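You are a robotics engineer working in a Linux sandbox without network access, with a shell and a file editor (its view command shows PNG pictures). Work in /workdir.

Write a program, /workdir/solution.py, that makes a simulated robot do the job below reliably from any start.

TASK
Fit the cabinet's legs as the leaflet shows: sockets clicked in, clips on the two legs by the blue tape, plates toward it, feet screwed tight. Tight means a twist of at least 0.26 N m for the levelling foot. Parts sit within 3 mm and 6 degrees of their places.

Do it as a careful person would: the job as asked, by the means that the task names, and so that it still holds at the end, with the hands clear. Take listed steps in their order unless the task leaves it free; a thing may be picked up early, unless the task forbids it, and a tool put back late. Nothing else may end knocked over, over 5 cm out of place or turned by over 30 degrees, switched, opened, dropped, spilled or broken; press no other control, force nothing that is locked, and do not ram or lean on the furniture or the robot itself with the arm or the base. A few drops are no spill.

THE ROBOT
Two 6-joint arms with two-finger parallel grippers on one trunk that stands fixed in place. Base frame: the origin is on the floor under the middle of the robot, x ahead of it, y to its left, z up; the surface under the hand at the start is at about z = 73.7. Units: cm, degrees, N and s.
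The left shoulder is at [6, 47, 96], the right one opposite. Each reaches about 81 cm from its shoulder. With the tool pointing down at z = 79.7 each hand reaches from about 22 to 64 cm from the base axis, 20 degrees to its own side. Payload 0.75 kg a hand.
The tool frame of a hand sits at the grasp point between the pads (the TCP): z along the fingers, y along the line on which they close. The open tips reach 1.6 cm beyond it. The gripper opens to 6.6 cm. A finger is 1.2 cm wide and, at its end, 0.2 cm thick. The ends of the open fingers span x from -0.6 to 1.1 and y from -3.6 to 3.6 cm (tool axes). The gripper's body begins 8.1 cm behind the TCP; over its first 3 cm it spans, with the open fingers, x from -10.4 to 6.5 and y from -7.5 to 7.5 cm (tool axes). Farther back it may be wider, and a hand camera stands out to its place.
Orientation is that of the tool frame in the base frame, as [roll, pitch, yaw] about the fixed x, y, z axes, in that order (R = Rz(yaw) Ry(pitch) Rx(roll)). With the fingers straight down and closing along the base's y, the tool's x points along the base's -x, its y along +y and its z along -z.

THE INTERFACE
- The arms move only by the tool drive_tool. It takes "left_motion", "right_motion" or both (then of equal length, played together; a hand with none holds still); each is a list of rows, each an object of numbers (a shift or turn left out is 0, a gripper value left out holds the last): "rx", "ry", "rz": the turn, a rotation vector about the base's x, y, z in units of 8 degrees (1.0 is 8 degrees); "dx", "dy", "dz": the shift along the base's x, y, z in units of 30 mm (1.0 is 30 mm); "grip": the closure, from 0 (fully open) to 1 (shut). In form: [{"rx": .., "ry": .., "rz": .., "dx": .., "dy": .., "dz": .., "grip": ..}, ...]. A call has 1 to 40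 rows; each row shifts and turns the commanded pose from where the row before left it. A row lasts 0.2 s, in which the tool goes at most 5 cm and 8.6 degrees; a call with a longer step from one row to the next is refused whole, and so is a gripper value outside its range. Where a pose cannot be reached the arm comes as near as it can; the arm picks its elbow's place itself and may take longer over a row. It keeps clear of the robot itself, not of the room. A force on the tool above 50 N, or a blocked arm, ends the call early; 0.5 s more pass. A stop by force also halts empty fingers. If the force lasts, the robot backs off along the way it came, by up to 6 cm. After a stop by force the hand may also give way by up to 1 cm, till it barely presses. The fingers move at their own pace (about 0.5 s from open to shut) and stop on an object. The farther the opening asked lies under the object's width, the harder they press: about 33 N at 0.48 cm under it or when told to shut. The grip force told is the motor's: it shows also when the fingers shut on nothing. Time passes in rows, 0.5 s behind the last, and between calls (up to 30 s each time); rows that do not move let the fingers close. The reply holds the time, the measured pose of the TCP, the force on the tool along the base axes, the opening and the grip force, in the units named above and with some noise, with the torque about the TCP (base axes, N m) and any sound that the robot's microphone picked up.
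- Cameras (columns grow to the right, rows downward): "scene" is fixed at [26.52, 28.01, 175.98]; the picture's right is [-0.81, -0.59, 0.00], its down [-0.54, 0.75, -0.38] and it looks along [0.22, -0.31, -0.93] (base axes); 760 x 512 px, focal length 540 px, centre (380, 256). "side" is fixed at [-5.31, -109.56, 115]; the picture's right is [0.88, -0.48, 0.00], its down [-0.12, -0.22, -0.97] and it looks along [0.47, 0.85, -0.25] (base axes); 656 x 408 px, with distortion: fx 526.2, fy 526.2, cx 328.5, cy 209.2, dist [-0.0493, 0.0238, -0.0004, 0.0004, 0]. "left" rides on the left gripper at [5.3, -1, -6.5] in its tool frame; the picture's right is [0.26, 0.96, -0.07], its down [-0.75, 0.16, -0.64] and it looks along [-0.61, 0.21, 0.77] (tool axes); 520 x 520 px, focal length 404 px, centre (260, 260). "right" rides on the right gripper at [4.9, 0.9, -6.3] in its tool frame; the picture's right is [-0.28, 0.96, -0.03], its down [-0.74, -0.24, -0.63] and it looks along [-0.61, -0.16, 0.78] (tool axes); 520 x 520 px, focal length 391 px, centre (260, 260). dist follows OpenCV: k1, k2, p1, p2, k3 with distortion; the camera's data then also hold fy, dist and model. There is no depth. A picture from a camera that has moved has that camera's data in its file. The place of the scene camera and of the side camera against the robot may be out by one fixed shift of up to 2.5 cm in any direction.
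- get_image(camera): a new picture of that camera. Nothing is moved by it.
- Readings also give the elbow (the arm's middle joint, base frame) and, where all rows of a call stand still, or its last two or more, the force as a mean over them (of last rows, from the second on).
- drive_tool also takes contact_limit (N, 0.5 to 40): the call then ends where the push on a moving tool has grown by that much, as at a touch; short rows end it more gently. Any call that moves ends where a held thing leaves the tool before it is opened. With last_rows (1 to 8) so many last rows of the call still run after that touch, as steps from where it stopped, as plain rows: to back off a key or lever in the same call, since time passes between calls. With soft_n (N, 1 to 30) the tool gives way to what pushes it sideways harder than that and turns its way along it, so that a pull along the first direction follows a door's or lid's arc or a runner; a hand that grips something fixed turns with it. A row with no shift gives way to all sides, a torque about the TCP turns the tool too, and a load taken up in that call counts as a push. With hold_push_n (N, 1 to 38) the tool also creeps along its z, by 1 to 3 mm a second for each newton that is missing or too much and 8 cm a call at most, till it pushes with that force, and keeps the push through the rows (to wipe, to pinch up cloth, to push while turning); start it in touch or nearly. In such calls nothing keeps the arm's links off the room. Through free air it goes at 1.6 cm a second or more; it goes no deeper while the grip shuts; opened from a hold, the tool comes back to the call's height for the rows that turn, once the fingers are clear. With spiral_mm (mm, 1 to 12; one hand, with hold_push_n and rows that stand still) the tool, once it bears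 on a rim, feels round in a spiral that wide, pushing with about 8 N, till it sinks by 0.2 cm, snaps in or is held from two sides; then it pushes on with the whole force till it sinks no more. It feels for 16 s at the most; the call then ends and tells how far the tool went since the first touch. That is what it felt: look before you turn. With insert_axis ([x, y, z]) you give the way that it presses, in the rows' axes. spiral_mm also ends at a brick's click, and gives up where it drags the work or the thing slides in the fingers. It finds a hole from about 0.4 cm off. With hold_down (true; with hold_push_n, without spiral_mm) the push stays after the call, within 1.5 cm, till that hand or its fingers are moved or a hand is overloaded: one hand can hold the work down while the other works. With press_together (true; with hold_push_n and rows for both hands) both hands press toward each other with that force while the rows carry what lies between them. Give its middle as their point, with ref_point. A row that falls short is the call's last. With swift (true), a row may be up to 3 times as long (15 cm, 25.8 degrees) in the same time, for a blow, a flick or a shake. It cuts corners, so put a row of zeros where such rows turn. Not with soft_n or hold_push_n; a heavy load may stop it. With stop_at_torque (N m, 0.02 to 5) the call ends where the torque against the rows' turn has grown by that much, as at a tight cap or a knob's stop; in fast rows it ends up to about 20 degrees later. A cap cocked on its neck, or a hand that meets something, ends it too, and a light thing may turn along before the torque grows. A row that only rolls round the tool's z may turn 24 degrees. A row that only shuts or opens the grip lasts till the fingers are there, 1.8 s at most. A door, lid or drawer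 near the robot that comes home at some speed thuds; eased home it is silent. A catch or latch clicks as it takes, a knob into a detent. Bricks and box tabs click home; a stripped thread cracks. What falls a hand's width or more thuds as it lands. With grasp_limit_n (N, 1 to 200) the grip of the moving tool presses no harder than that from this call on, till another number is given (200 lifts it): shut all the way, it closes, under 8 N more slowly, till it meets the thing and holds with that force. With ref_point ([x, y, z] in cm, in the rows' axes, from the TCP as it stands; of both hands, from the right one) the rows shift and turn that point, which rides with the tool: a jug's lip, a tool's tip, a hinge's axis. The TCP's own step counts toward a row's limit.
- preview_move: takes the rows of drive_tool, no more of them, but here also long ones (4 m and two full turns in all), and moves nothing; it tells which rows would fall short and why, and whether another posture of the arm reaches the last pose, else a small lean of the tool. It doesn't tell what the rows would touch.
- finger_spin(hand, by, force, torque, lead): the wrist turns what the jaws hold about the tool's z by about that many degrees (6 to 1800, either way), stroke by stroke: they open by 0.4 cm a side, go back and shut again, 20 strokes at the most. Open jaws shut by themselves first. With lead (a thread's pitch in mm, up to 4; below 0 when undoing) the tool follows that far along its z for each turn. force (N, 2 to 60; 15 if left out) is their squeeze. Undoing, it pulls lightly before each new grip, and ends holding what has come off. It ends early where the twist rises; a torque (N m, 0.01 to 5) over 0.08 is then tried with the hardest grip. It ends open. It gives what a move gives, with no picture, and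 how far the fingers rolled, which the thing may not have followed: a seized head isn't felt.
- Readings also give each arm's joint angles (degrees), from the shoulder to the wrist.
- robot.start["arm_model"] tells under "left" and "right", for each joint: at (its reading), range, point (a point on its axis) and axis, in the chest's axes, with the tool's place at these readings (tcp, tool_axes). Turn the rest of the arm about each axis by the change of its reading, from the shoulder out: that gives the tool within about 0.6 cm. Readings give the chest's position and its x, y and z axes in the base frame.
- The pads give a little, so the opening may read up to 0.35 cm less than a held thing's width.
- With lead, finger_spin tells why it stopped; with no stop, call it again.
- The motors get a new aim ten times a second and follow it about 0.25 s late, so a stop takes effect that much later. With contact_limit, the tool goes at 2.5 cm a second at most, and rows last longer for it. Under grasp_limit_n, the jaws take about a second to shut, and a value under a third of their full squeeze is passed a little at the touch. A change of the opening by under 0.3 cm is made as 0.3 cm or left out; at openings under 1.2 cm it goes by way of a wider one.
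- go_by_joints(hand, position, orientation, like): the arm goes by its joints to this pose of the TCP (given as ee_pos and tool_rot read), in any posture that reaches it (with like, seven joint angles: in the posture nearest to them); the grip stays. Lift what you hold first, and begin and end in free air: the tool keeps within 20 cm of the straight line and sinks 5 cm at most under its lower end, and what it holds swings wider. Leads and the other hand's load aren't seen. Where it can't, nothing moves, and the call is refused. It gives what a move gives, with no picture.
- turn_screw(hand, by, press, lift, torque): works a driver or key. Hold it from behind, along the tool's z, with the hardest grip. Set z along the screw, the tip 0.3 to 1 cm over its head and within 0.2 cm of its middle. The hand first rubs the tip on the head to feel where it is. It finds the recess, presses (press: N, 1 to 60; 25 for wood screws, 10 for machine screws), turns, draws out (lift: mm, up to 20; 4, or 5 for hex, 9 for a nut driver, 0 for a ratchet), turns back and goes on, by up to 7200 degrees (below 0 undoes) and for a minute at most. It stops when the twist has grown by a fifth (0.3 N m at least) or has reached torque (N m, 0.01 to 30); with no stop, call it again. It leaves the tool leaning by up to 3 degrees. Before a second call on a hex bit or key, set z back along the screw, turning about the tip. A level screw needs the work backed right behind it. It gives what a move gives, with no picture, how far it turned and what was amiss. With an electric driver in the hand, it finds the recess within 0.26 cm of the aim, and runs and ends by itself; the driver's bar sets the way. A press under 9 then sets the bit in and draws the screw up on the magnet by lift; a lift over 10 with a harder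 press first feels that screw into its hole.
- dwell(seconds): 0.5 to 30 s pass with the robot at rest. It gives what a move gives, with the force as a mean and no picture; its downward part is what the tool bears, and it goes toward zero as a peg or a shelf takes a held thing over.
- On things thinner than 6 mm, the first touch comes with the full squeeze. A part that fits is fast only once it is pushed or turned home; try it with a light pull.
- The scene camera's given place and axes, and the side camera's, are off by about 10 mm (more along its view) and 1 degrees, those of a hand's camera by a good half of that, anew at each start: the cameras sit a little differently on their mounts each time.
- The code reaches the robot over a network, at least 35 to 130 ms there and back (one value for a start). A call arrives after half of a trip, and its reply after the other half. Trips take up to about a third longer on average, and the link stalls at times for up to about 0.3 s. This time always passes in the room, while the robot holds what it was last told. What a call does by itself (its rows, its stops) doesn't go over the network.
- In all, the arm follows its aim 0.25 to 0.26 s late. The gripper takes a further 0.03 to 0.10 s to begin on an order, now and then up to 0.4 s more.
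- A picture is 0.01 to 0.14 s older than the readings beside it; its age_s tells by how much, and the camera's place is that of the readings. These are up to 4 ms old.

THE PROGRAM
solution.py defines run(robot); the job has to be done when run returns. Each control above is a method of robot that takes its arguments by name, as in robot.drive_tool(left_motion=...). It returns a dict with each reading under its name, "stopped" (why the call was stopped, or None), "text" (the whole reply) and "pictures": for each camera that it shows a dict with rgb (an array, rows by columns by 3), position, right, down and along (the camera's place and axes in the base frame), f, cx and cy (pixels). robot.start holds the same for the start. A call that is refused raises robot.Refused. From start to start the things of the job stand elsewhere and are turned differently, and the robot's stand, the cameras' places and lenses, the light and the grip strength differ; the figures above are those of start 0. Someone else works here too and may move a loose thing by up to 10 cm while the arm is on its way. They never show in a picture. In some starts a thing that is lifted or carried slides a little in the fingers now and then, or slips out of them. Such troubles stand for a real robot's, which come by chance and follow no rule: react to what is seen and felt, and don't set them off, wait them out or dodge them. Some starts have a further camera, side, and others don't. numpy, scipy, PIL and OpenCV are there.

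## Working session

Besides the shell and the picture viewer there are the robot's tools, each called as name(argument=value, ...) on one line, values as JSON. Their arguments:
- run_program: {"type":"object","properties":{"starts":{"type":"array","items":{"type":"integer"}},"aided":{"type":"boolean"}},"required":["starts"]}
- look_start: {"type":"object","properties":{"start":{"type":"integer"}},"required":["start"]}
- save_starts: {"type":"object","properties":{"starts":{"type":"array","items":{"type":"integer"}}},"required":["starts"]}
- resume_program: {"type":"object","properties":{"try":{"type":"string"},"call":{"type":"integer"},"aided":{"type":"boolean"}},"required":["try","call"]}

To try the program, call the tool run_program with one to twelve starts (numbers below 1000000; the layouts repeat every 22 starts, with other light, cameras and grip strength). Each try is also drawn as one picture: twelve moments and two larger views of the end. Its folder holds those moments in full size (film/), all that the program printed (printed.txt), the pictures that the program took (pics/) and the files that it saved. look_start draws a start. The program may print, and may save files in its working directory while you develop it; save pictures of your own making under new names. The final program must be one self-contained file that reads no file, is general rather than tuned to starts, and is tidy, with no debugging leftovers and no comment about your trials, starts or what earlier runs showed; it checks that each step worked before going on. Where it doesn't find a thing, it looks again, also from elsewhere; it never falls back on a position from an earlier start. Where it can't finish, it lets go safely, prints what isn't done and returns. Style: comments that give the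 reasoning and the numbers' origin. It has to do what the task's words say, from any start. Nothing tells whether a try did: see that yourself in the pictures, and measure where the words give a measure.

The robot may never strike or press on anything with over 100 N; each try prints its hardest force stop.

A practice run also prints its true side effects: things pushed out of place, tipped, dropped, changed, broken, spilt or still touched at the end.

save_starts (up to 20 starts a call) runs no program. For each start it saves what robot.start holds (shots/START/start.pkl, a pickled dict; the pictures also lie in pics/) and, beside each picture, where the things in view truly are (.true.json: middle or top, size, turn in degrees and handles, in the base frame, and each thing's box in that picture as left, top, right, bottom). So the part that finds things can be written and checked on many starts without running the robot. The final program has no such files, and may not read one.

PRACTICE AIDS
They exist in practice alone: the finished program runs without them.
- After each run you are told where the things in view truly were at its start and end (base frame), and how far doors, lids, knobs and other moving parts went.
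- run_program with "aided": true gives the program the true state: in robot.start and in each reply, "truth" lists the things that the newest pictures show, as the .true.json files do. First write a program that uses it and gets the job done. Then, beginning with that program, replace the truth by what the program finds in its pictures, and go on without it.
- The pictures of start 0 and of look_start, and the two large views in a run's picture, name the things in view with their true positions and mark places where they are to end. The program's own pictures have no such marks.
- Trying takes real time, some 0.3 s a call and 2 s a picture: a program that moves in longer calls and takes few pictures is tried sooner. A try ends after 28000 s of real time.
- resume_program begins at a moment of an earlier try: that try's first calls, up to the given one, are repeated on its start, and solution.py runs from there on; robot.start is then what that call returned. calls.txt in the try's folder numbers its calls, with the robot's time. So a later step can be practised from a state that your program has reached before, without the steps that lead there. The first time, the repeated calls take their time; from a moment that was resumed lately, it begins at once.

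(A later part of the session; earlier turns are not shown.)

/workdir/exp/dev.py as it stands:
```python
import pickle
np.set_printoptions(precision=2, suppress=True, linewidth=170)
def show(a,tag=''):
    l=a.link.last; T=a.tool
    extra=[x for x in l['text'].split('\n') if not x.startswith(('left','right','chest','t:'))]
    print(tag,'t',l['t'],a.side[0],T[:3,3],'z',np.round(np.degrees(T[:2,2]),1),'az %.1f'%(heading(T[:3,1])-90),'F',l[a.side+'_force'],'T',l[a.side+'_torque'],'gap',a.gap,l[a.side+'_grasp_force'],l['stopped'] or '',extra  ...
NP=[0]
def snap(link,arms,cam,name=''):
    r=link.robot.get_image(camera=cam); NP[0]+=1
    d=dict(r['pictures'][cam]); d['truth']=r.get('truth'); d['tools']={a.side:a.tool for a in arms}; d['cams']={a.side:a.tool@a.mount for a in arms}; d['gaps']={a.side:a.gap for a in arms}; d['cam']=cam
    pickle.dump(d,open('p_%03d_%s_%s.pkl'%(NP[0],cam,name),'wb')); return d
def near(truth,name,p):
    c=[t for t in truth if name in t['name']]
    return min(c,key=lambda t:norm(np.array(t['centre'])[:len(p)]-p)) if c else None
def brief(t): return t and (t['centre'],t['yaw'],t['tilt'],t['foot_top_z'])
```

```bash
cd /workdir && cat src/80_job.py; sed -n 725,730p runs/033_start336*/calls.txt | cut -c1-400
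```

```text
# ---------------------------------------------------------------------------
# The job
# ---------------------------------------------------------------------------

PITCH = 0.3  # of the foot's thread, cm a turn
# Twists as read at the wrist (N m). BARELY_TIGHT is the 0.26 asked for, the wrist's own friction (up to 0.19)
# and a little more. A foot takes up to 0.56 over its last 20 degrees; TIGHT shows that it has come to its stop.
BARELY_TIGHT, TIGHT = 0.48, 0.62
# N, down on a foot that is nearly home; by its own weight alone, the panel may turn at 0.5 N m.
HOLD_DOWN = 12.0
PLUMB_REACH = 56.5  # from the shoulder, at which a plumb hand can still turn a foot
MOST_TURN = 24  # of the panel, which keeps this turn; a thing may end turned by 30 degrees
NEAR_HOME = 3.4  # how near the panel is put back to where it lay; a thing may end 5 cm out of place
FRONT = ("front left", "front right")


class Job(Hands):
    def __init__(self, robot):
        super().__init__(robot)
        self.home = None  # the panel's pose at the start

    # Sliding the panel

    def stretch(self, poses):
        """How far the corners lie from their arms' shoulders at these panel poses, at the worst."""
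        spans = [(poses @ self.seat("socket", corner))[..., :2, 3] - self.arm_for(corner).shoulder[:2]
                 for corner in CORNERS]
        return norm(spans, axis=-1).max(axis=0)

    def free_way(self, start, goal, margin):
        """Whether the panel can slide straight from start to goal without coming near anything."""
        rims = [along(slab(block.pose, *BOARDS[name][:2] * self.scale), 0.5)[0] for name, block in self.blocks.items()]
        rims += [body for part in self.loose if self.panel.outside(part.place) > 0 for body in part.bodies]
        points = np.vstack(rims + [np.zeros((1, 3))])
        gaps = [self.panel.at(between(start, goal, share)).outside(points).min() for share in np.linspace(0, 1, 9)]
        return min(gaps) > min(margin, gaps[0] - 0.2)

    def effort(self, poses, start):
        """How far the panel's corners move between start and these poses, at the most."""
        corners = np.c_[slab(np.eye(4), *PANEL[:2] * self.scale), np.ones(4)].T
        return norm((poses - start) @ corners, axis=-2).max(axis=-1)

    def inside_edge(self, poses, points):
        """How far these points of the panel are on the table's side of its edge, at the least."""
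        return np.min([(inv(self.edge) @ poses @ frame(point))[:, 0, 3] for point in points], axis=0)

    def from_home(self, poses):
        return norm((poses - self.home)[..., :3, 3], axis=-1)

    def pushed_home(self, start, azimuth, margin):
        """Where a straight push toward this azimuth of the panel had best end. The push from the front
        also has to bring its corners back over the table."""
        poses = np.array([start @ frame(toward(azimuth) * length) for length in np.arange(0, 24, 0.5)])
        costs = self.from_home(poses)
        if azimuth == 90:
            costs += 2 * np.maximum(0.5 - self.inside_edge(poses, slab(np.eye(4), *PANEL[:2] * self.scale)), 0)
        return next(poses[i] for i in np.argsort(costs) if self.free_way(start, poses[i], margin))

    def near_pose(self):
        """Where the corners are best in reach. A place from which one straight push brings the panel
        home again is worth 3 cm of reach."""
        poses = np.array([shifted(turned(self.home, self.home[:3, 3], turn), shift)
                          for turn in range(-MOST_TURN, MOST_TURN + 1, 3) for shift in grid(24, 1.0)])
        # The front holes, where the pressing is done, stay over the table.
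        poses = poses[self.inside_edge(poses, [self.seat("socket", corner)[:3, 3] for corner in FRONT]) > 0.5]
        costs = np.maximum(self.stretch(poses), PLUMB_REACH - 1) + 0.05 * self.effort(poses, self.panel.pose)
        least, best = self.stretch(self.panel.pose), self.panel.pose
        for i in np.argsort(costs):
            if costs[i] < least and self.free_way(self.panel.pose, poses[i], 1.1):
                cost = costs[i] + 3 * (self.from_home(self.pushed_home(poses[i], 90, 0.7)) > NEAR_HOME)
                if cost < least:
                    least, best = cost, poses[i]
        log("slide", to_six(self.panel.pose), to_six(best), self.stretch(best))  #DEV
        return best

    def draw_near(self):
        """The back corners lie up to 76 cm from the shoulders, too far to work at; so both hands
        draw the panel in by its front sockets."""
        self.survey()
        goal, holds = self.near_pose(), []
        if self.stretch(self.panel.pose) < max(self.stretch(goal) + 1, PLUMB_REACH):
            return
        for arm, corner in zip(self.arms, FRONT):
            poses = grasps(self.stack(corner)["socket"])
            # Square to the panel, the two hands (15 cm wide, 25 cm apart) are clear of each other.
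            skew = np.abs(poses[:, :3, 1] @ self.panel.pose[:3, 1])
            costs = np.where(skew < 0.3, arm.strain(poses) + arm.strain(goal @ inv(self.panel.pose) @ poses), np.inf)
            if np.isinf(costs.min()):
                raise Trouble("the panel is out of reach")
            self.fly(arm, raised(poses[costs.argmin()], 6.0), OPENING)
            self.see_panel(self.view(arm))
            socket = self.stack(corner)["socket"]
            self.take_hold(arm, socket, grasps(socket, poses[costs.argmin()]))
            arm.relax()
            holds.append(inv(self.panel.pose) @ arm.tool)
        start, aim = self.panel.pose, goal
        for _ in range(3):  # the soft arms trail by a centimetre or two, so what is left is added on
            count = int(min(self.effort(aim, start) / 0.8 + 3, 40))
            way = [between(start, aim, share) for share in np.linspace(0, 1, count)]
            rows = [arm.rows(arm.track([pose @ hold for pose in way], 1.5)) for arm, hold in zip(self.arms, holds)]
            if self.link.call("drive_tool", left_motion=rows[0], right_motion=rows[1])["stopped"]:
                self.arms[0].command = self.arms[1].command = None
                raise Stopped("the panel doesn't slide")
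            left, right = (arm.tool[:3, 3] for arm in self.arms)
            yaw = heading(right - left) - heading((holds[1] - holds[0])[:3, 3])
            self.note_panel(upright((left + right - rot_z(yaw) @ (holds[0] + holds[1])[:3, 3]) / 2, yaw))
            log("  slid", to_six(inv(goal) @ self.panel.pose), *self.arms)  #DEV
            left_over = self.effort(self.panel.pose, goal)
            if left_over < 0.6:
                break
            start, aim = aim, between(aim, goal @ inv(self.panel.pose) @ aim, min(1, 2 / left_over))
        for arm in self.arms:
            arm.relax()
        for arm in self.arms:
            self.let_go(arm)

    def put_back(self):
        """Pushes the panel back by its edges. A pull on the legs would lever their sockets out."""
        self.survey()
        for azimuth in (90, 0, 180) * 2:  # a block may be in the way of one push until another is made
            far = self.from_home(self.panel.pose) > 4.6
            length = norm((self.pushed_home(self.panel.pose, azimuth, 0.5) - self.panel.pose)[:3, 3])
            # A push from the side tends to turn the clips, so it is made only if needed.
            if (far and length > 0.9 or azimuth == 90 and length > 1.9) and self.shove(azimuth, length):
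                self.survey()
        if self.from_home(self.panel.pose) > 5:
            raise Trouble("the panel doesn't go all the way back")

    def shove(self, azimuth, length):
        """Pushes on the middle of an edge, if a hand gets there. With both open fingers bearing, it goes straight."""
        ahead, size = toward(azimuth), PANEL * self.scale
        edge = -ahead * (np.abs(ahead) @ size + 0.6) - UP * (size[2] - 0.3)  # a pushing hand rides 0.4 cm high

        def way(panel, first_lean, last_lean):
            return np.array([panel @ frame(edge + ahead * go, leaning(azimuth, lean)) @ frame(-UP * FINGER_REACH)
                             for go, lean in np.linspace((-0.8, first_lean), (length, last_lean), 6)])

        offers = [(np.inf, None, None)]
        for arm, leans in itertools.product(self.arms, itertools.product(range(-20, 41, 5), repeat=2)):
            poses = way(self.panel.pose, *leans)
            touching = [poses[0], shifted(poses[-1], -length * self.panel.pose[:3, :3] @ ahead)]
            cost = arm.strain(poses).max() + abs(leans[1] - leans[0]) / 20
            if np.isfinite(cost):
                room = min(self.room(pose, OPENING, self.panel.place - 5 * UP) for pose in touching)
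                offers.append((cost + 4 * max(1 - room, 0) if room > 0.25 else np.inf, arm, leans))
        cost, arm, leans = min(offers, key=lambda offer: offer[0])
        if np.isinf(cost):
            return False
        log("  shove", azimuth, length, arm.side, leans)  #DEV
        self.travel(arm, raised(way(self.panel.pose, *leans)[0], 8.0), OPENING)
        poses = way(self.see_panel(self.view(arm)), *leans)
        arm.move(poses[0], pace=1.5)
        arm.settle(poses[0], 0.1, tries=3)
        # It slides at about 5 N. Faster than 0.5 cm a second it chatters, which turns the clips.
        arm.play(arm.track(arm.path(poses[1:], 0.1), 3.0, self.panel.pose[:3, :3] @ ahead))
        log("  shoved", arm, poses[-1])  #DEV
        arm.relax()
        here = shifted(arm.tool, -self.panel.pose[:3, :3] @ ahead)
        arm.move(here, raised(here, 3.0), pace=1.0)
        self.note_panel(self.panel.pose @ frame(ahead * length))
        return True

    # Screwing

    @staticmethod
    def swing(arm, pose, axis, sense):
        """How far the hand can carry on round a plumb axis from this pose. The wrist's stop is at 175 degrees."""
        angles = np.arange(0, 330, 4.0)
        twist = arm.wound(pose, axis) + sense * angles
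        possible = np.isfinite(arm.strain(np.array([turned(pose, axis, sense * a) for a in angles]), 180))
        return angles[max(np.argmin(possible & (sense * twist < 160)) - 1, 0)]

    def best_stroke(self, arm, foot):
        """The grasp from which the longest stroke begins, and its length.

        Out of plumb reach, a leaning hand circles the foot."""
        best = None, 20
        for lean in (0, 10, 15, 20, 25, 30, 35):
            middle = raised(grasps(foot, frame(axes=leaning(arm.outward(foot.place), lean))), -0.3)
            half = min(self.swing(arm, middle, foot.place, sense) for sense in (1, -1))
            half = half if lean == 0 else min(half, 60)
            if 2 * half > best[1] + 8:
                best = turned(middle, foot.place, half), 2 * half
        if best[0] is None:
            raise Trouble("the foot is out of reach")
        return best

    def stroke(self, arm, foot, length, seat_level):
        """One clockwise stroke with the foot in the fingers. It ends early, and tells so, where the twist rises."""
        start, lead, angles = arm.tool, PITCH * self.scale / 360, [3.0]
        while angles[-1] < length:
            # The stop comes 0.25 s late and the twist grows by 0.15 N m a degree, so the end is taken slowly.
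            angles.append(angles[-1] + (7.5 if foot.place[2] - seat_level - angles[-1] * lead > 0.22 else 3.0))
        poses, met = [raised(turned(start, foot.place, -angle), -angle * lead) for angle in angles], False
        while poses and not met:
            near = foot.place[2] + (poses[:22][-1] - start)[2, 3] < seat_level + 0.22
            try:
                arm.play(arm.track(poses[:22], HOLD_DOWN if near else 3.0), stop_at_torque=0.2)
                poses, met = poses[22:], arm.twist > 0.3  # a rise in a call's last moment doesn't stop it
            except Stopped:
                met = True
        foot.pose = shifted(foot.pose, carry(arm.tool @ inv(start), foot.place) - foot.place)
        log("  stroke", (heading(start[:3, 1]) - heading(arm.tool[:3, 1]) + 10) % 360 - 10, foot.place - [0, 0, seat_level], arm, met)  #DEV
        return met

    def turn_back(self, arm, foot):
        """Opens, swings back round the foot to where a stroke begins, shuts, and tells its length."""
        if arm.command is None:
            arm.set_grip(OPENING)
            arm.jump(arm.tool)
        else:
            arm.relax()
            arm.set_grip(OPENING)
        here, (start, length) = arm.tool, self.best_stroke(arm, foot)
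        back = arm.wound(start, foot.place) - arm.wound(here, foot.place)
        way = [turned(between(here, turned(start, foot.place, -back), min(3 * share, 1)), foot.place, back * share)
               for share in np.linspace(0, 1, int(abs(back) / 16) + 3)]
        arm.play(arm.track(way + [start]), swift=True)
        arm.settle(start, 0.08, tries=3)
        self.shut_on(arm, foot)
        return length

    def twist_tight(self, arm, foot):
        """Turns on by single degrees, and tells whether the foot got tight."""
        start, twists, tight = arm.tool, [], False
        while not tight and len(twists) < 36 and self.holds(arm, foot):
            arm.play(arm.track([turned(start, foot.place, -len(twists) - 1)], HOLD_DOWN))
            twists.append(arm.twist)
            if twists[-1] >= BARELY_TIGHT:  # that has to do if the pads slip, or the panel turns along
                firm = np.sum(np.array(twists) >= BARELY_TIGHT)
                tight = twists[-1] >= TIGHT or firm > 20 or firm % 4 == 0 and self.panel_has_turned()
        log("  twists", np.array(twists), arm, start)  #DEV
        # The twist has jammed the tenon in its socket; back in the middle of its play, the leg stands free.
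        here = arm.tool
        arm.play(arm.track([turned(here, foot.place, angle) for angle in (1.5, 3.0, 4.0)], 6.0))
        return tight

    def screw(self, arm, corner):
        """Screws down the foot that the fingers are shut on, stroke by stroke, until it is tight."""
        foot = self.stack(corner)["foot"]
        axis = carry(self.panel.pose, self.seat("foot", corner)[:3, 3])
        length = self.swing(arm, arm.tool, foot.place, -1)
        turns = (foot.place[2] - axis[2]) / (PITCH * self.scale) + 2  # it can't take more
        while turns > 0:
            turns -= length / 360
            met = self.stroke(arm, foot, length, axis[2])
            if not self.holds(arm, foot):
                break
            axis[:2] += 0.5 * (foot.place - axis)[:2]  # the panel may creep
            foot.pose = upright([*axis[:2], max(foot.place[2], axis[2] - 0.1)], 0)
            self.fitted[corner]["foot"] = foot.at(inv(self.panel.pose) @ foot.pose)
            length = self.turn_back(arm, foot)
            if met and self.twist_tight(arm, foot):
                return
        raise Trouble("the foot doesn't get tight")

    # The steps

    def fetch(self, kind, corner):
        """Gets a part of this kind into the hand that serves the corner."""
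        arm = self.arm_for(corner)
        goal = Thing(self.shapes[kind], self.panel.pose @ self.seat(kind, corner))
        parts = [self.stand_up(part) for part in [p for p in self.loose if p.kind == kind] or [self.search(kind)]]
        cost, part = min(((self.best_grasp(arm, part, goal)[0], part) for part in parts), key=lambda pair: pair[0])
        if cost > 9:  # as much as a lean of 35 degrees at both ends
            givers = [self.nearer_arm(part.place) for part in parts]
            offers = [(self.best_grasp(giver, part)[0], giver, part) for giver, part in zip(givers, parts)]
            # The awkward ones are handed over; that leaves the easy ones for the arm that fits them itself.
            cost, giver, part = min(offers, key=lambda offer: abs(offer[0] - 3.5))
            if np.isinf(cost):
                raise Trouble(f"no {kind} is within reach")
            part = self.hand_over(giver, part, arm, goal)
        self.pick(arm, part, goal)

    def sits(self, arm, kind, corner):
        """Looks whether a part sits as it should; if it can be, from where it would be taken hold of again."""
        cost, grasp = self.second_grasp(arm, kind, corner)
        axes = grasp[:3, :3] if np.isfinite(cost) else leaning(arm.outward(grasp[:3, 3]), 0)
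        x, y, z, tilt, turn = self.check_seat(arm, kind, corner, axes)
        if kind == "socket":
            return self.clicked()
        # The task allows 0.3 cm and 6 degrees. Sideways, a part that is down is held more closely than it is seen.
        return norm([x, y]) < 1.2 and z < 0.3 and tilt < 3.5 and abs(turn) < 3.5

    def second_grasp(self, arm, kind, corner):
        part = self.stack(corner)[kind]
        # Under a foot, which is wider, the fingers have to come in aslant.
        least = 32 if kind != "foot" and "foot" in self.fitted[corner] else 0
        later = np.repeat(np.where(LEANS < least, np.inf, 0), len(AZIMUTHS))
        return self.best_grasp(arm, part, part.at(self.panel.pose @ self.seat(kind, corner)), later)

    def straighten(self, arm, kind, corner):
        """Works a part that sits high, askew or turned down onto its seat."""
        part, (cost, grasp) = self.stack(corner)[kind], self.second_grasp(arm, kind, corner)
        if np.isinf(cost):
            raise Trouble(f"the {kind} is out of reach")
        self.travel(arm, raised(grasp, 6.0), OPENING)
        try:
            self.take_hold(arm, part, grasp)
        except Missing:
            del self.fitted[corner][kind]
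            raise
        arm.relax()
        seat = self.panel.pose @ self.seat(kind, corner)
        seat = upright([*part.place[:2], seat[2, 3]], yaw_of(seat if kind == "clip" else part.pose))
        arm.load, height = Thing(part.shape, inv(arm.tool) @ part.pose, sunk=False), part.place[2] - seat[2, 3]
        if kind != "foot" and height > self.way_in(kind) - 0.35:  # it only stands on its hole
            arm.move(raised(arm.tool, 2.5), pace=0.6)
            self.insert(arm, corner)
            return
        try:
            tool = raised(seat, height) @ inv(arm.load.pose)
            arm.move(tool, pace=0.2)
            self.wiggle(arm, tool, 0.1, 1.5, 4.0)
            if kind == "foot":  # if it is high because its socket has come up, this clicks that in again
                for force in (12, 22, 32):
                    arm.push(arm.tool, force)
                arm.relax()
            else:
                self.press_home(arm, raised(seat, self.way_in(kind)) @ inv(arm.load.pose), firmly=True)
        finally:
            self.leave_load(arm, corner)

    def fit(self, kind, corner):
        """Fits a part, or puts right the one that is there."""
        arm, self.link.heard = self.arm_for(corner), self.link.heard if kind == "socket" else ""
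        # That a foot is tight doesn't show, so it is always tried.
        right = kind in self.fitted[corner] and self.sits(arm, kind, corner) and kind != "foot"
        for _ in range(3):
            if right:
                break
            self.done.discard((kind, corner))
            if kind in self.fitted[corner]:
                self.straighten(arm, kind, corner)
            else:
                self.fetch(kind, corner)
                self.insert(arm, corner)
            if kind == "foot":
                self.screw(arm, corner)
            self.let_go(arm)
            right = self.sits(arm, kind, corner)
        if not right:
            raise Trouble(f"the {kind} doesn't sit right")
        self.fitted[corner][kind].pose = self.seat(kind, corner)
        self.done.add((kind, corner))

    def recover(self):
        """After any trouble: frees the hands, looks at everything anew, sets down what they hold,
        and stands up what they have lost."""
        lost = []
        for arm in self.arms:
            if arm.command is not None:
                arm.relax()
            if not arm.load:
                arm.set_grip(OPENING)
            arm.back_off()
            if arm.load and arm.empty:
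                lost.append((arm.load.kind, arm.tool[:3, 3]))
                arm.load = None
        if self.panel:
            self.survey()
        for arm in self.arms:
            if arm.load:
                self.set_down(arm, self.stands(arm.load.kind, arm, tilts=RESTS[arm.load.kind][1:]))
        for kind, place in lost:
            if self.missing(kind) > 0:
                self.stand_up(self.search(kind, place))

    def attempt(self, what, action, *arguments, tries=4):
        """Does a step, again after trouble. Tells whether it worked."""
        for _ in range(tries):
            log("==", what, _)  #DEV
            try:
                if self.setbacks:
                    self.recover()
                action(*arguments)
                self.setbacks = 0
                return True
            except (Trouble, self.link.robot.Refused, ValueError) as trouble:  # the last from a fit with no data
                print(f"{what}: {trouble}")
                self.setbacks += 1
        return False

    def work(self):
        for arm in self.arms:
            arm.jump(arm.tool)
        if self.attempt("calibrating", self.calibrate) and self.attempt("looking round", self.survey):
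            self.home = self.panel.pose
            self.assemble()

    def assemble(self):
        for kind, corner in PLAN:
            if (kind, corner) in self.done:  #DEV
                continue  #DEV
            if kind != "socket" and ("socket" if kind == "leg" else "leg", corner) not in self.done:
                continue
            if (kind, corner) == PLAN[2] and self.done >= set(PLAN[:2]):
                self.attempt("drawing the panel near", self.draw_near)
            self.attempt(f"{corner} {kind}", self.fit, kind, corner, tries=6)
        self.attempt("putting the panel back", self.put_back, tries=2)
        for corner in FRONT:  # the clips are loose on their legs, and may have turned since
            if ("clip", corner) in self.done:
                self.attempt(f"{corner} clip", self.fit, "clip", corner)


# The front sockets come first, as they are the handles for sliding the panel. Otherwise each
# step begins on the side where its parts lie, and at the back, so that the hand needn't reach over.
PLAN = ([("socket", corner) for corner in CORNERS]
        + [("leg", corner) for corner in ("back right", "front right", "back left", "front left")]
        + [("clip", corner) for corner in FRONT]
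        + [("foot", corner) for corner in ("back right", "front right", "back left", "front left")])


def run(robot):
    job = Job(robot)
    job.work()
    job.attempt("clearing the hands", job.park, tries=2)
    undone = [f"{corner} {kind}" for kind, corner in PLAN if (kind, corner) not in job.done]
    print("Not done: " + ", ".join(undone) if undone else "All legs are fitted.")
725 1208.9 s drive_tool
726 1212.9 s drive_tool
727 1220.9 s drive_tool
728 1221.8 s drive_tool
729 1223.0 s drive_tool
730 1224.5 s drive_tool
```

```bash
cd /workdir && grep -n "survey" runs/033_start336/log.txt | cut -c1-700 | sed -n 1,8p; cat t16.py; sed -n 1,60p runs/033_start336/printed.txt | cut -c1-200 | head -30
```

```text
26:  89 #22 c48 survey 31.97 1.20 panel[50.86 7.35 75.66] y-88 t0.0 leg block[50.84 -27.70 76.05] y87 t0.0 socket block[65.08 43.00 75.65] y68 t0.0 socket[70.74 45.49 75.65] y68 t0.0 socket[59.45 40.58 75.65] y68 t0.0 socket[67.55 37.37 75.65] y68 t0.0 socket[62.66 48.67 75.65] y68 t0.0 clip[46.99 38.38 73.92] y-101 t0.0 clip[38.32 43.51 73.92] y-31 t0.0 leg[39.01 -23.08 76.05] y87 t0.0 leg[46.96 -23.46 76.05] y87 t0.0 leg[63.12 -24.19 76.05] y87 t0.0 leg[55.04 -23.86 76.05] y87 t0.0 foot[54.67 -31.76 76.05] y87 t0.0 foot[62.68 -32.15 76.05] y87 t0.0 foot[38.58 -31.04 76.05] y87 t0.0 foot[46.66 -31.41 76.05] y87 t0.0
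67: 207 #31 c126 survey 31.97 1.20 panel[50.52 7.46 75.66] y-88 t0.0 leg block[50.84 -27.71 76.04] y87 t0.0 socket block[65.46 43.11 75.63] y68 t0.0 socket[67.88 37.48 75.63] y68 t0.0 socket[63.03 48.79 75.63] y68 t0.0 clip[46.99 38.38 73.92] y-101 t0.0 clip[38.31 43.52 73.92] y-31 t0.0 leg[39.02 -23.06 76.04] y87 t0.0 leg[63.10 -24.19 76.04] y87 t0.0 leg[46.97 -23.46 76.04] y87 t0.0 leg[55.05 -23.86 76.04] y87 t0.0 foot[62.68 -32.15 76.04] y87 t0.0 foot[38.58 -31.04 76.04] y87 t0.0 foot[54.68 -31.76 76.04] y87 t0.0 foot[46.66 -31.42 76.04] y87 t0.0
308:1232 #74 c735 survey 31.97 1.20 panel[43.21 5.78 75.66] y-98 t0.0 leg block[50.68 -27.69 76.05] y87 t0.0 socket block[65.52 43.10 75.61] y69 t0.0 foot[38.41 -30.90 76.05] y87 t0.0
349:1485 #93 c790 survey 31.97 1.20 panel[43.21 5.78 75.66] y-98 t0.0 leg block[50.69 -27.69 76.06] y87 t0.0 socket block[65.52 43.11 75.60] y69 t0.0 foot[38.41 -30.90 76.06] y87 t0.0
413:1930 #115 c933 survey 31.97 1.20 panel[43.09 5.89 75.66] y-98 t0.0 leg block[50.57 -27.71 76.07] y87 t0.0 socket block[65.53 43.12 75.58] y69 t0.1
450:2150 #132 c976 survey 31.97 1.20 panel[43.09 5.89 75.66] y-98 t0.0 leg block[50.58 -27.71 76.07] y87 t0.0 socket block[65.53 43.13 75.57] y69 t0.1
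491:2591 #151 c1023 survey 31.97 1.20 panel[43.09 5.89 75.66] y-98 t0.0 leg block[50.57 -27.71 76.08] y87 t0.0 socket block[65.53 43.13 75.56] y69 t0.1
528:2804 #168 c1066 survey 31.97 1.20 panel[43.09 5.89 75.66] y-98 t0.0 leg block[50.57 -27.71 76.08] y87 t0.0 socket block[65.53 43.14 75.55] y69 t0.1
"""state(run,call): a Job from a saved s_CALL.pkl, offline"""
from dev import *
import types,dev
def state(run,call):
    S=pickle.load(open(glob.glob(f'/workdir/runs/{run}*')[0]+f'/s_{call}.pkl','rb'))
    first=dict(S['start']); first['pictures']={k:dict(p,rgb=np.zeros(p['rgb'],np.uint8)) for k,p in first['pictures'].items()}
    j=Job(types.SimpleNamespace(start=first)); j.shapes=make_shapes(S['scale']); j.scene_pose=S['scene_pose']; j.home,j.edge=S['home'],S['edge']
    for a,s in zip(j.arms,S['arms']): a.zero,a.base,a.mount,a.trim=s
    for kind,pose,sunk in S['things']:
        t=Thing(j.shapes[kind],pose,sunk)
        if kind=='panel': j.panel=t
        elif kind in BOARDS: j.blocks[kind]=t
        else:
            local=inv(j.panel.pose)@pose; c=[c for c in CORNERS if norm((local-j.seat(kind,c))[:2,3])<1.5]
            if c: j.fitted[c[0]][kind]=t.at(local)
            else: j.loose.append(t)
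    j.done=S['done']; return j
back left foot: the right arm was stopped (stopped in row 35 (right hand): the held thing left the tool; the commanded pose is now the measured one)
back left foot: no loose foot is to be seen
front left foot: no loose foot is to be seen
front left foot: no loose foot is to be seen
front left foot: no loose foot is to be seen
front left foot: no loose foot is to be seen
front left foot: no loose foot is to be seen
front left foot: no loose foot is to be seen
Not done: front left foot
```

View /workdir/runs/033_start336/film.png

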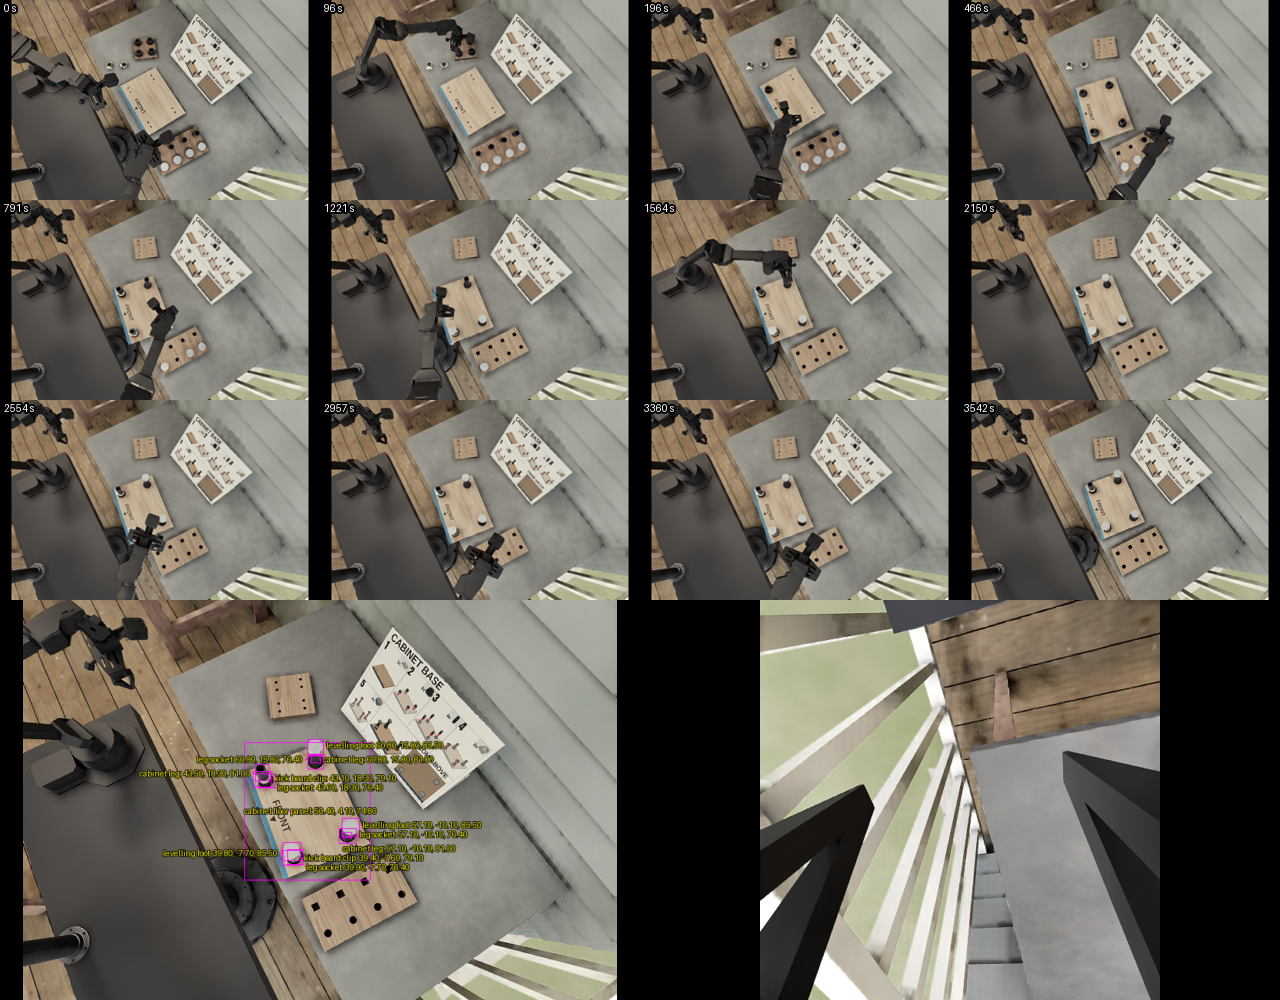

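```bash
cd /workdir && grep -l "left the tool\|slipped out" runs/0[123]*/log.txt | while read f; do echo $f; grep -B2 "left the tool; \|slipped out" $f | grep -v "PRINT.*stopped" | cut -c1-150 | head -6; done 2>/dev/null | head -90
```

```text
runs/016_start15/log.txt
 727 #67 c508   stroke 315.48 [48.18 -11.73 0.53] r[48.17 -11.73 87.24] az -120 ln 0 sl 3.2 Fz 1 Tz 0.15 gap 4.35 False
 746 #67 c514   stroke 315.52 [48.24 -11.75 0.28] r[48.25 -11.73 86.91] az -119 ln 0 sl 3.2 Fz 4 Tz 0.14 gap 4.35 False
 768 #67 c521   !! ['stopped in row 13 (right hand): the held thing left the tool; the commanded pose is now the measured one']
--
 813 #70 c558   panel sup 1.00/46 [-0.13 -0.07 -0.00 -0.00 0.01 0.04]
 813 #70 c558   fused [0.02 0.04 -0.10 -0.02 0.05 0.03] panel[40.54 1.69 75.10] y-94 t0.1 (err[0.04 0.10 -0.25] y0 T0)
runs/017_start15/log.txt
 888 #5 c76 stepped [([40.3, 1.6, 74.5], -95.0, 0), ([47.6, -11.4, 85.1], 24.0, 3)]
 889 #5 c77 relaxed r[48.30 -12.10 85.85] az 133 ln 2 sl 3.4 Fz 1 Tz 0.59 gap 4.11 F [6.40 3.80 1.00] G 26.90
 892 #5 c78   !! ['stopped in row 8 (right hand): the held thing left the tool; the commanded pose is now the measured one']
 892 #5 c78 the right arm was stopped (stopped in row 8 (right hand): the held thing left the tool; the commanded pose is 
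runs/021_start49/log.txt
 186 #29 c119 PRINT front right socket: the right arm didn't follow
 186 #29 c119 == front right socket 1
 198 #29 c126   !! ['stopped in row 19 (right hand): the held thing left the tool; the commanded pose is now the measured one']
runs/022_start117/log.txt
 511 #53 c350   look 12.50 [0.01 -0.03 -0.06] leg[58.98 -34.54 75.77] y50 t0.1 (err[0.18 -0.13 -0.12] y-16 T0)
 518 #53 c355   round r[58.93 -34.52 80.02] az 10 ln 0 sl 5.0 Fz 2 Tz 0.04 gap 5.40 off[-0.06 0.02 -0.13] goal az 10 ln 0
 528 #53 c359   !! ['stopped in row 20 (right hand): the held thing left the tool; the commanded pose is now the measured one']
runs/027_start240/log.txt
 890 #70 c567   look 12.50 [0.22 0.07 0.07] foot[43.89 -37.44 75.80] y80 t0.2
 896 #70 c572   round r[43.86 -37.43 77.87] az 10 ln 0 sl 20.2 Fz -1 Tz -0.08 gap 6.60 off[-0.03 0.01 0.04] goal az 10 ln 0
 905 #70 c576   !! ['heard: thud', 'stopped in row 18 (right hand): the held thing left the tool; the commanded pose is now the measured one']
runs/033_start336/log.txt
1209 #73 c725   lifted foot True r[62.06 -32.44 80.38] az 10 ln 7 sl 3.6 Fz -5 Tz -0.06 gap 4.46 off[-0.24 -0.04 -0.34] goal az 10 ln 8
1213 #73 c726   freed foot r[62.13 -32.53 80.48] az 10 ln 8 sl 3.6 Fz -3 Tz -0.10 gap 4.46 off[-0.17 -0.13 -0.24] goal az 10 ln 8
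1221 #73 c727   !! ['heard: thud, thud, thud', 'stopped in row 35 (right hand): the held thing left the tool; the commanded pose is now the measured o
```

```bash
cd /workdir && cat src/20_arm.py
```

```text
# ---------------------------------------------------------------------------
# The arms
# ---------------------------------------------------------------------------

JOINTS = [0, 1, 3, 4, 5, 6]  # the third of the seven readings is a joint that can't move
OPENING = 6.6
FINGER_REACH = 1.75  # beyond the TCP, at the openings used here
STRAIGHTEST = 24.0  # least bend of the elbow: straighter, the arm no longer follows its rows
STAND_EDGE = 16.3  # the x behind which, by preview_move, a hand at table height would meet the robot's stand
WRIST_RADIUS = 5.0
# The corners of the gripper's body, from the robot's description.
HAND_CORNERS = np.array([[6.5, 0, -8.1, 1], [4, 7.5, -8.1, 1], [4, -7.5, -8.1, 1], [-10.4, 0, -8.1, 1]]).T
# The servos, measured as command minus reading in slow free moves and in touch:
LINK_WEIGHTS = (7.8, 6.9, 8.8)  # N: upper arm, forearm, hand
SAG = np.array([0, 0.165, 0.17, 0.4, 0.4, 0])  # degrees per N m of that weight
STICTION = np.array([0.28, 0.05, 0.4, 0.15, 0.15, 0.29])  # degrees; see Arm.aim
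STIFFNESS = np.array([0.75, 4.6, 4.0, 1.4, 1.4, 0.18])  # N m per degree


class Link:
    """The robot, its newest readings and the sounds heard."""

    def __init__(self, robot):
        self.robot, self.last, self.heard = robot, robot.start, ""

    def call(self, control, **arguments):
        self.last = getattr(self.robot, control)(**arguments)
        self.heard += " ".join(line for line in self.last["text"].lower().split("\n")
                               if not line.startswith(("left", "right", "chest", "t:")))
        return self.last

    def picture(self, camera):
        return self.robot.get_image(camera=camera)["pictures"][camera]


class Arm:
    """One arm: its kinematics as read and as they truly are, and moves that allow for its soft joints."""

    def __init__(self, link, side):
        self.link, self.side = link, side
        start = link.robot.start
        model = start["arm_model"][side]
        points = np.array(model["point"]) + np.round(start["chest position"], 1)
        self.shoulder = points[1]
        upper, fore = points[3] - points[1], points[5] - points[3]
        self.lengths = norm(upper), norm(fore), norm(np.subtract(model["tcp"], model["point"][5]))
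        self.crook = np.degrees(np.arccos(unit(upper) @ unit(fore))) - model["at"][3]
        self.sense = np.sign(model["axis"][0][2])  # the left arm counts its three rolls backward
        self.limits = np.array(model["range"])[JOINTS]
        self.bracket = inv(self.forward(np.array(model["at"])[JOINTS])) @ camera_pose(start["pictures"][side])
        self.upper_ray = unit(np.array([0, -start["pictures"][side]["cy"], start["pictures"][side]["f"]]))
        # What calibration finds: the joints' zero errors, the arm's true base, the camera's true seat.
        self.zero, self.base, self.mount = np.zeros(6), np.eye(4), self.bracket
        self.command = self.forward(self.q)  # rows are relative, so their sum is kept here
        self.trim = np.zeros(6)  # what the servo model misses; learnt while settling
        self.drift = np.zeros(6)  # the way in which each joint was last driven
        self.load = None  # the thing in the fingers, with its pose in the tool's frame
        self.failures = []  # poses that the tool didn't get to

    # Kinematics

    def chain(self, q):
        """The tool's pose, and each joint's axis and a point on it."""
        waist = rot_z(self.sense * q[0])
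        elbow = self.shoulder + waist @ rot_y(q[1] - self.crook)[:, 2] * self.lengths[0]
        fore = waist @ rot_y(q[1] + q[2]) @ rot_z(self.sense * q[3])
        wrist = elbow + fore[:, 2] * self.lengths[1]
        hand = fore @ rot_y(q[4]) @ rot_z(self.sense * q[5])
        axes = [UP * self.sense, waist[:, 1], waist[:, 1],
                fore[:, 2] * self.sense, fore[:, 1], hand[:, 2] * self.sense]
        points = [self.shoulder, self.shoulder, elbow, wrist, wrist, wrist]
        return frame(wrist + hand[:, 2] * self.lengths[2], hand), np.array(axes), np.array(points)

    def forward(self, q):
        return self.chain(q)[0]

    def span(self, bend):
        upper, fore, _ = self.lengths
        return np.sqrt(upper ** 2 + fore ** 2 + 2 * upper * fore * np.cos(np.radians(bend)))

    def wrist(self, poses):
        """From the shoulder to the wrist, at one true pose of the tool or many."""
        return poses[..., :3, 3] - poses[..., :3, 2] * self.lengths[2] - carry(self.base, self.shoulder)

    def slack(self, poses):
        """How much farther the arm could stretch."""
        return self.span(STRAIGHTEST) - norm(self.wrist(poses), axis=-1)

    def strain(self, poses, most_twist=120.0, spare=1.0):
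        """How unwelcome poses are: leaning, twisted, stretched. It is infinite where the arm can't go.

        Plans keep some spare, so that they stay possible when a closer look shifts them."""
        wrist, fingers, slack = self.wrist(poses), poses[..., :3, 2], self.slack(poses)
        out = np.arctan2(wrist[..., 1], wrist[..., 0])
        slant, fold = np.arccos(unit(wrist)[..., 2]), np.arccos(np.minimum(norm(wrist, axis=-1) / self.span(0), 1))
        fore, under = (np.stack([np.sin(drop) * np.cos(out), np.sin(drop) * np.sin(out), np.cos(drop)], axis=-1)
                       for drop in (slant + fold, slant + fold + np.pi / 2))
        pitch = np.degrees(np.arccos(np.clip((fore * fingers).sum(axis=-1), -1, 1)))
        twist = np.abs(wrap(np.degrees(np.arctan2(poses[..., 1, 1], poses[..., 0, 1]) - out) - 90))
        lean = np.degrees(np.arccos(np.clip(-fingers[..., 2], -1, 1)))
        bent = (pitch > 17 + 5 * spare) & (pitch < 120 - 3 * spare)  # a straight wrist is singular
        bent &= ((under * fingers).sum(axis=-1) > -0.1) & (np.degrees(slant - fold) + self.crook < self.limits[1, 1])
        nearest = np.minimum((poses[..., 0, :] @ HAND_CORNERS).min(axis=-1),
                             self.shoulder[0] + wrist[..., 0] - WRIST_RADIUS)
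        possible = (slack > 0.1 + 0.5 * spare) & bent & (twist < most_twist) & (nearest > STAND_EDGE + spare)
        costs = lean / 12 + (twist / 70) ** 2 + 0.7 * np.maximum(2.5 - slack, 0)
        for failed in self.failures:  # so that the next try is made another way
            costs = costs + 5 * (norm((poses - failed) @ HAND_CORNERS, axis=-2).max(axis=-1) < 4)
        return np.where(possible, costs, np.inf)

    def eased(self, pose):
        """The pose, leaning outward as much more as it takes to reach it."""
        for _ in range(20):
            if self.slack(pose) > 0.3:
                break
            pose = frame(pose[:3, 3], rot(toward(self.outward(pose[:3, 3]) - 90) * 1.5) @ pose[:3, :3])
        return pose

    def joints(self, pose):
        """The readings at which the tool truly has this pose, or comes nearest to it."""
        pose = inv(self.base) @ pose
        upper, fore, hand = self.lengths
        wrist = pose[:3, 3] - pose[:3, 2] * hand - self.shoulder
        span = min(norm(wrist), self.span(STRAIGHTEST - 1))
        bend = np.arccos((span ** 2 - upper ** 2 - fore ** 2) / (2 * upper * fore))
        rise = np.arctan2(norm(wrist[:2]), wrist[2]) - np.arctan2(fore * np.sin(bend), upper + fore * np.cos(bend))
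        waist = heading(wrist)
        rest = (rot_z(waist) @ rot_y(np.degrees(rise + bend))).T @ pose[:3, :3]
        roll, pitch = heading(rest[:, 2]), tilt_of(rest)
        spin = yaw_of((rot_z(roll) @ rot_y(pitch)).T @ rest)
        return np.array([self.sense * waist, np.degrees(rise) + self.crook, np.degrees(bend) - self.crook,
                         self.sense * roll, pitch, self.sense * spin]) - self.zero

    def outward(self, point):
        return heading(point[:2] - self.shoulder[:2])

    def wound(self, pose, axis):
        """How far the hand is turned about a plumb axis, from facing outward."""
        return wrap(heading(pose[:3, 1]) - 90 - self.outward(axis))

    def looking(self, axes, target, distance):
        """The tool pose that shows the target amid the part of the picture that the fingers leave free."""
        eye = self.mount[:3, 3]
        tips, rim = unit(UP * FINGER_REACH - eye), self.mount[:3, :3] @ self.upper_ray
        ray = unit(rim + (tips - rim) * max(0.62, 0.3 / norm(tips - rim)))  # a part spans up to 0.5 radians
        return frame(target - axes @ (eye + ray * distance), axes)

    # Readings

    def reading(self, name):
        return np.array(self.link.last[f"{self.side}_{name}"], float)

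    @property
    def q(self):
        """The joints. They are told to 0.1 degree (1 mm at the tool), so the finer pose reading refines them."""
        q = self.reading("joint angles")[JOINTS]
        pose, axes, points = self.chain(q)
        read = Rotation.from_euler("xyz", self.reading("tool_rot"), degrees=True).as_matrix()
        rates = np.vstack([5 * np.radians(np.cross(axes, pose[:3, 3] - points)).T, axes.T, np.eye(6)])
        gaps = np.r_[5 * (self.reading("ee_pos") - pose[:3, 3]), rotvec(read @ pose[:3, :3].T), np.zeros(6)]
        return q + np.linalg.lstsq(rates, gaps, rcond=None)[0]

    @property
    def tool(self):
        return self.base @ self.forward(self.q + self.zero)

    @property
    def gap(self):
        return float(self.reading("finger_gap"))

    @property
    def empty(self):
        return self.gap < 0.8

    @property
    def twist(self):
        """The clockwise torque on what the fingers hold; about their axis, only the last joint's friction is in it."""
        return float(-self.reading("torque") @ self.tool[:3, 2] / -self.tool[2, 2])

    # The servos

    def weight_torques(self, q):
        pose, axes, points = self.chain(q)
        middles = [(points[1] + points[2]) / 2, (points[2] + points[3]) / 2, 0.55 * points[3] + 0.45 * pose[:3, 3]]
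        torques = np.zeros(6)
        for middle, weight, count in zip(middles, LINK_WEIGHTS, (2, 3, 6)):
            torques[:count] -= weight * np.cross(axes, middle - points)[:count, 2] / 100
        return torques

    def aim(self, q, drift):
        """The joint command that comes to rest at q when driven the ways of drift."""
        torques = self.weight_torques(q)
        stiction = STICTION + [0, 0.095 * abs(torques[1]), 0, 0, 0, 0]  # the shoulder's grows with its load
        return q - SAG * torques + stiction * drift + self.trim

    def lead(self, q, force):
        """How far the command has to lie beyond the joints for the tool to exert this force."""
        pose, axes, points = self.chain(q)
        return np.cross(axes, pose[:3, 3] - points) @ force / 100 / STIFFNESS

    def rows(self, commands, grip=None, swift=False):
        rows = []
        for q in commands:
            first, goal = self.command, self.forward(q)
            turn = norm(rotvec(goal[:3, :3] @ first[:3, :3].T)) / (3 if swift else 1)
            count = int(max(norm(goal[:3, 3] - first[:3, 3]) / 4.9, turn / 8.4)) + 1  # a row's limits
            for i in range(count):
                pose = between(first, goal, (i + 1) / count)
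                step = np.r_[(pose[:3, 3] - self.command[:3, 3]) / 3,
                             rotvec(pose[:3, :3] @ self.command[:3, :3].T) / 8]
                rows.append(dict(zip(("dx", "dy", "dz", "rx", "ry", "rz"), step.tolist())))
                self.command = pose
        if grip is not None:
            rows[0]["grip"] = closure(grip)
        return rows

    def drive(self, rows, **options):
        for first in range(0, len(rows), 40):
            reply = self.link.call("drive_tool", **{f"{self.side}_motion": rows[first:first + 40]}, **options)
            if reply["stopped"]:
                self.command = None
                raise Stopped(f"the {self.side} arm was stopped ({reply['stopped']})")

    def play(self, commands, grip=None, **options):
        self.drive(self.rows(commands, grip, options.get("swift")), **options)

    def track(self, poses, push=0.0, way=-UP):
        """Joint commands along true poses, with a push. Each joint is led by its stiction the way it has to go."""
        commands, last = [], self.q
        for pose in poses:
            q = self.joints(pose)
            moves = np.abs(q - last) > 0.06
            self.drift = np.where(moves, np.sign(q - last), self.drift * 0.6)
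            last = np.where(moves, q, last)
            commands.append(self.aim(q, self.drift) + self.lead(q, way * push))
        return commands

    def path(self, goals, pace):
        """Poses, one a row, on straight lines through the goals; pace (cm a row) eases off at both ends."""
        poses = [self.tool] + list(goals)
        lengths = [max(norm(b[:3, 3] - a[:3, 3]), norm(rotvec(b @ inv(a))) * pace / 7.5, 1e-3)
                   for a, b in zip(poses, poses[1:])]
        marks = np.r_[0, np.cumsum(lengths)]
        count = int(marks[-1] / pace) + 3
        steps = np.minimum(np.minimum(np.arange(count) + 1, (count - np.arange(count)) ** 1.5 / 2.5), 2)
        places = np.interp(np.cumsum(steps) / steps.sum() * marks[-1], marks, np.arange(len(poses)))
        legs = np.minimum(places.astype(int), len(goals) - 1)
        return [between(poses[i], poses[i + 1], place - i) for i, place in zip(legs, places)]

    def sweep(self, a, b):
        """Poses on the line from a to b, turning as the joints would, so never through the wrist's stop."""
        first, last = self.joints(a), self.joints(b)
        return [self.eased(frame(between(a, b, share)[:3, 3],
                                 (self.base @ self.forward(first + (last - first) * share + self.zero))[:3, :3]))
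                for share in np.linspace(0, 1, 7)]

    # Moves

    def move(self, *goals, pace=3.5, grip=None, **options):
        self.play(self.track(self.path(goals, pace)), grip, **options)
        gap = to_six(inv(self.forward(self.q)) @ self.command)
        if norm(gap[:3]) > 9 or norm(gap[3:]) > 20:  # twice what sag and stiction open up
            self.command = None
            raise Trouble(f"the {self.side} arm didn't follow")

    def settle(self, goal, within=0.06, point=(0, 0, 0), tries=8):
        """Works the tool's point to within that many cm of its goal, sideways, and tells whether it got there.

        Only in free air."""
        target = self.joints(goal)
        for attempt in range(tries + 1):
            tool, miss = self.tool, target - self.q
            off = carry(goal, point) - carry(tool, point)
            self.trim = np.clip(self.trim + 0.6 * np.clip(miss, -1, 1) * np.abs(self.drift), -1.2, 1.2)
            near = max(norm(off[:2]), abs(off[2]) / 2.5, norm(rotvec(goal @ inv(tool))) / 10) < within
            if near or attempt == tries:
                return near
            self.drift = np.sign(miss) * (np.abs(miss) > np.array([0.5, 1.5, 1.0, 1.7, 1.7, 4.0]) * within)
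            self.play([self.aim(target, self.drift)])

    def confirm(self, goal, within, complaint):
        if norm((self.tool - goal)[:3, 3]) > within:
            self.failures.append(goal)
            raise Trouble(complaint)

    def jump(self, goal):
        """Goes to a true pose by an absolute order, after which the command is known exactly."""
        pose = self.forward(self.aim(self.joints(goal), 0))
        angles = Rotation.from_matrix(pose[:3, :3]).as_euler("xyz", degrees=True)
        self.link.call("go_by_joints", hand=self.side, position=pose[:3, 3].tolist(), orientation=angles.tolist(),
                       like=np.insert(self.joints(goal), 2, 0).tolist())
        self.command = pose

    def push(self, pose, force):
        """Bears straight down with that many newtons, where the tool is at or near the pose."""
        q = self.joints(pose)
        self.drift = np.clip(self.lead(q, -UP * force) / 0.3, -1, 1)
        self.play([self.aim(q, self.drift) + self.lead(q, -UP * force)] * 2)

    def relax(self):
        """Takes the force off whatever the tool touches, so that nothing springs when the fingers open."""
        self.drift = np.zeros(6)
        self.play([self.aim(self.q, 0)] * 2)

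        self.drive([{"grip": closure(opening)}, {"dx": 0.0}])

    def back_off(self):
        """Rises 3 cm by plain rows, then makes the command known again; a stopped call leaves it unknown."""
        self.drive([{"dz": 0.2}] * 5)
        self.trim = np.zeros(6)
        self.jump(self.eased(self.tool))


def closure(opening):
    return float(np.clip(1 - opening / OPENING, 0, 1))


def camera_pose(picture):
    axes = np.array([picture["right"], picture["down"], picture["along"]], float).T
    return frame(picture["position"], Rotation.from_matrix(axes).as_matrix())
```

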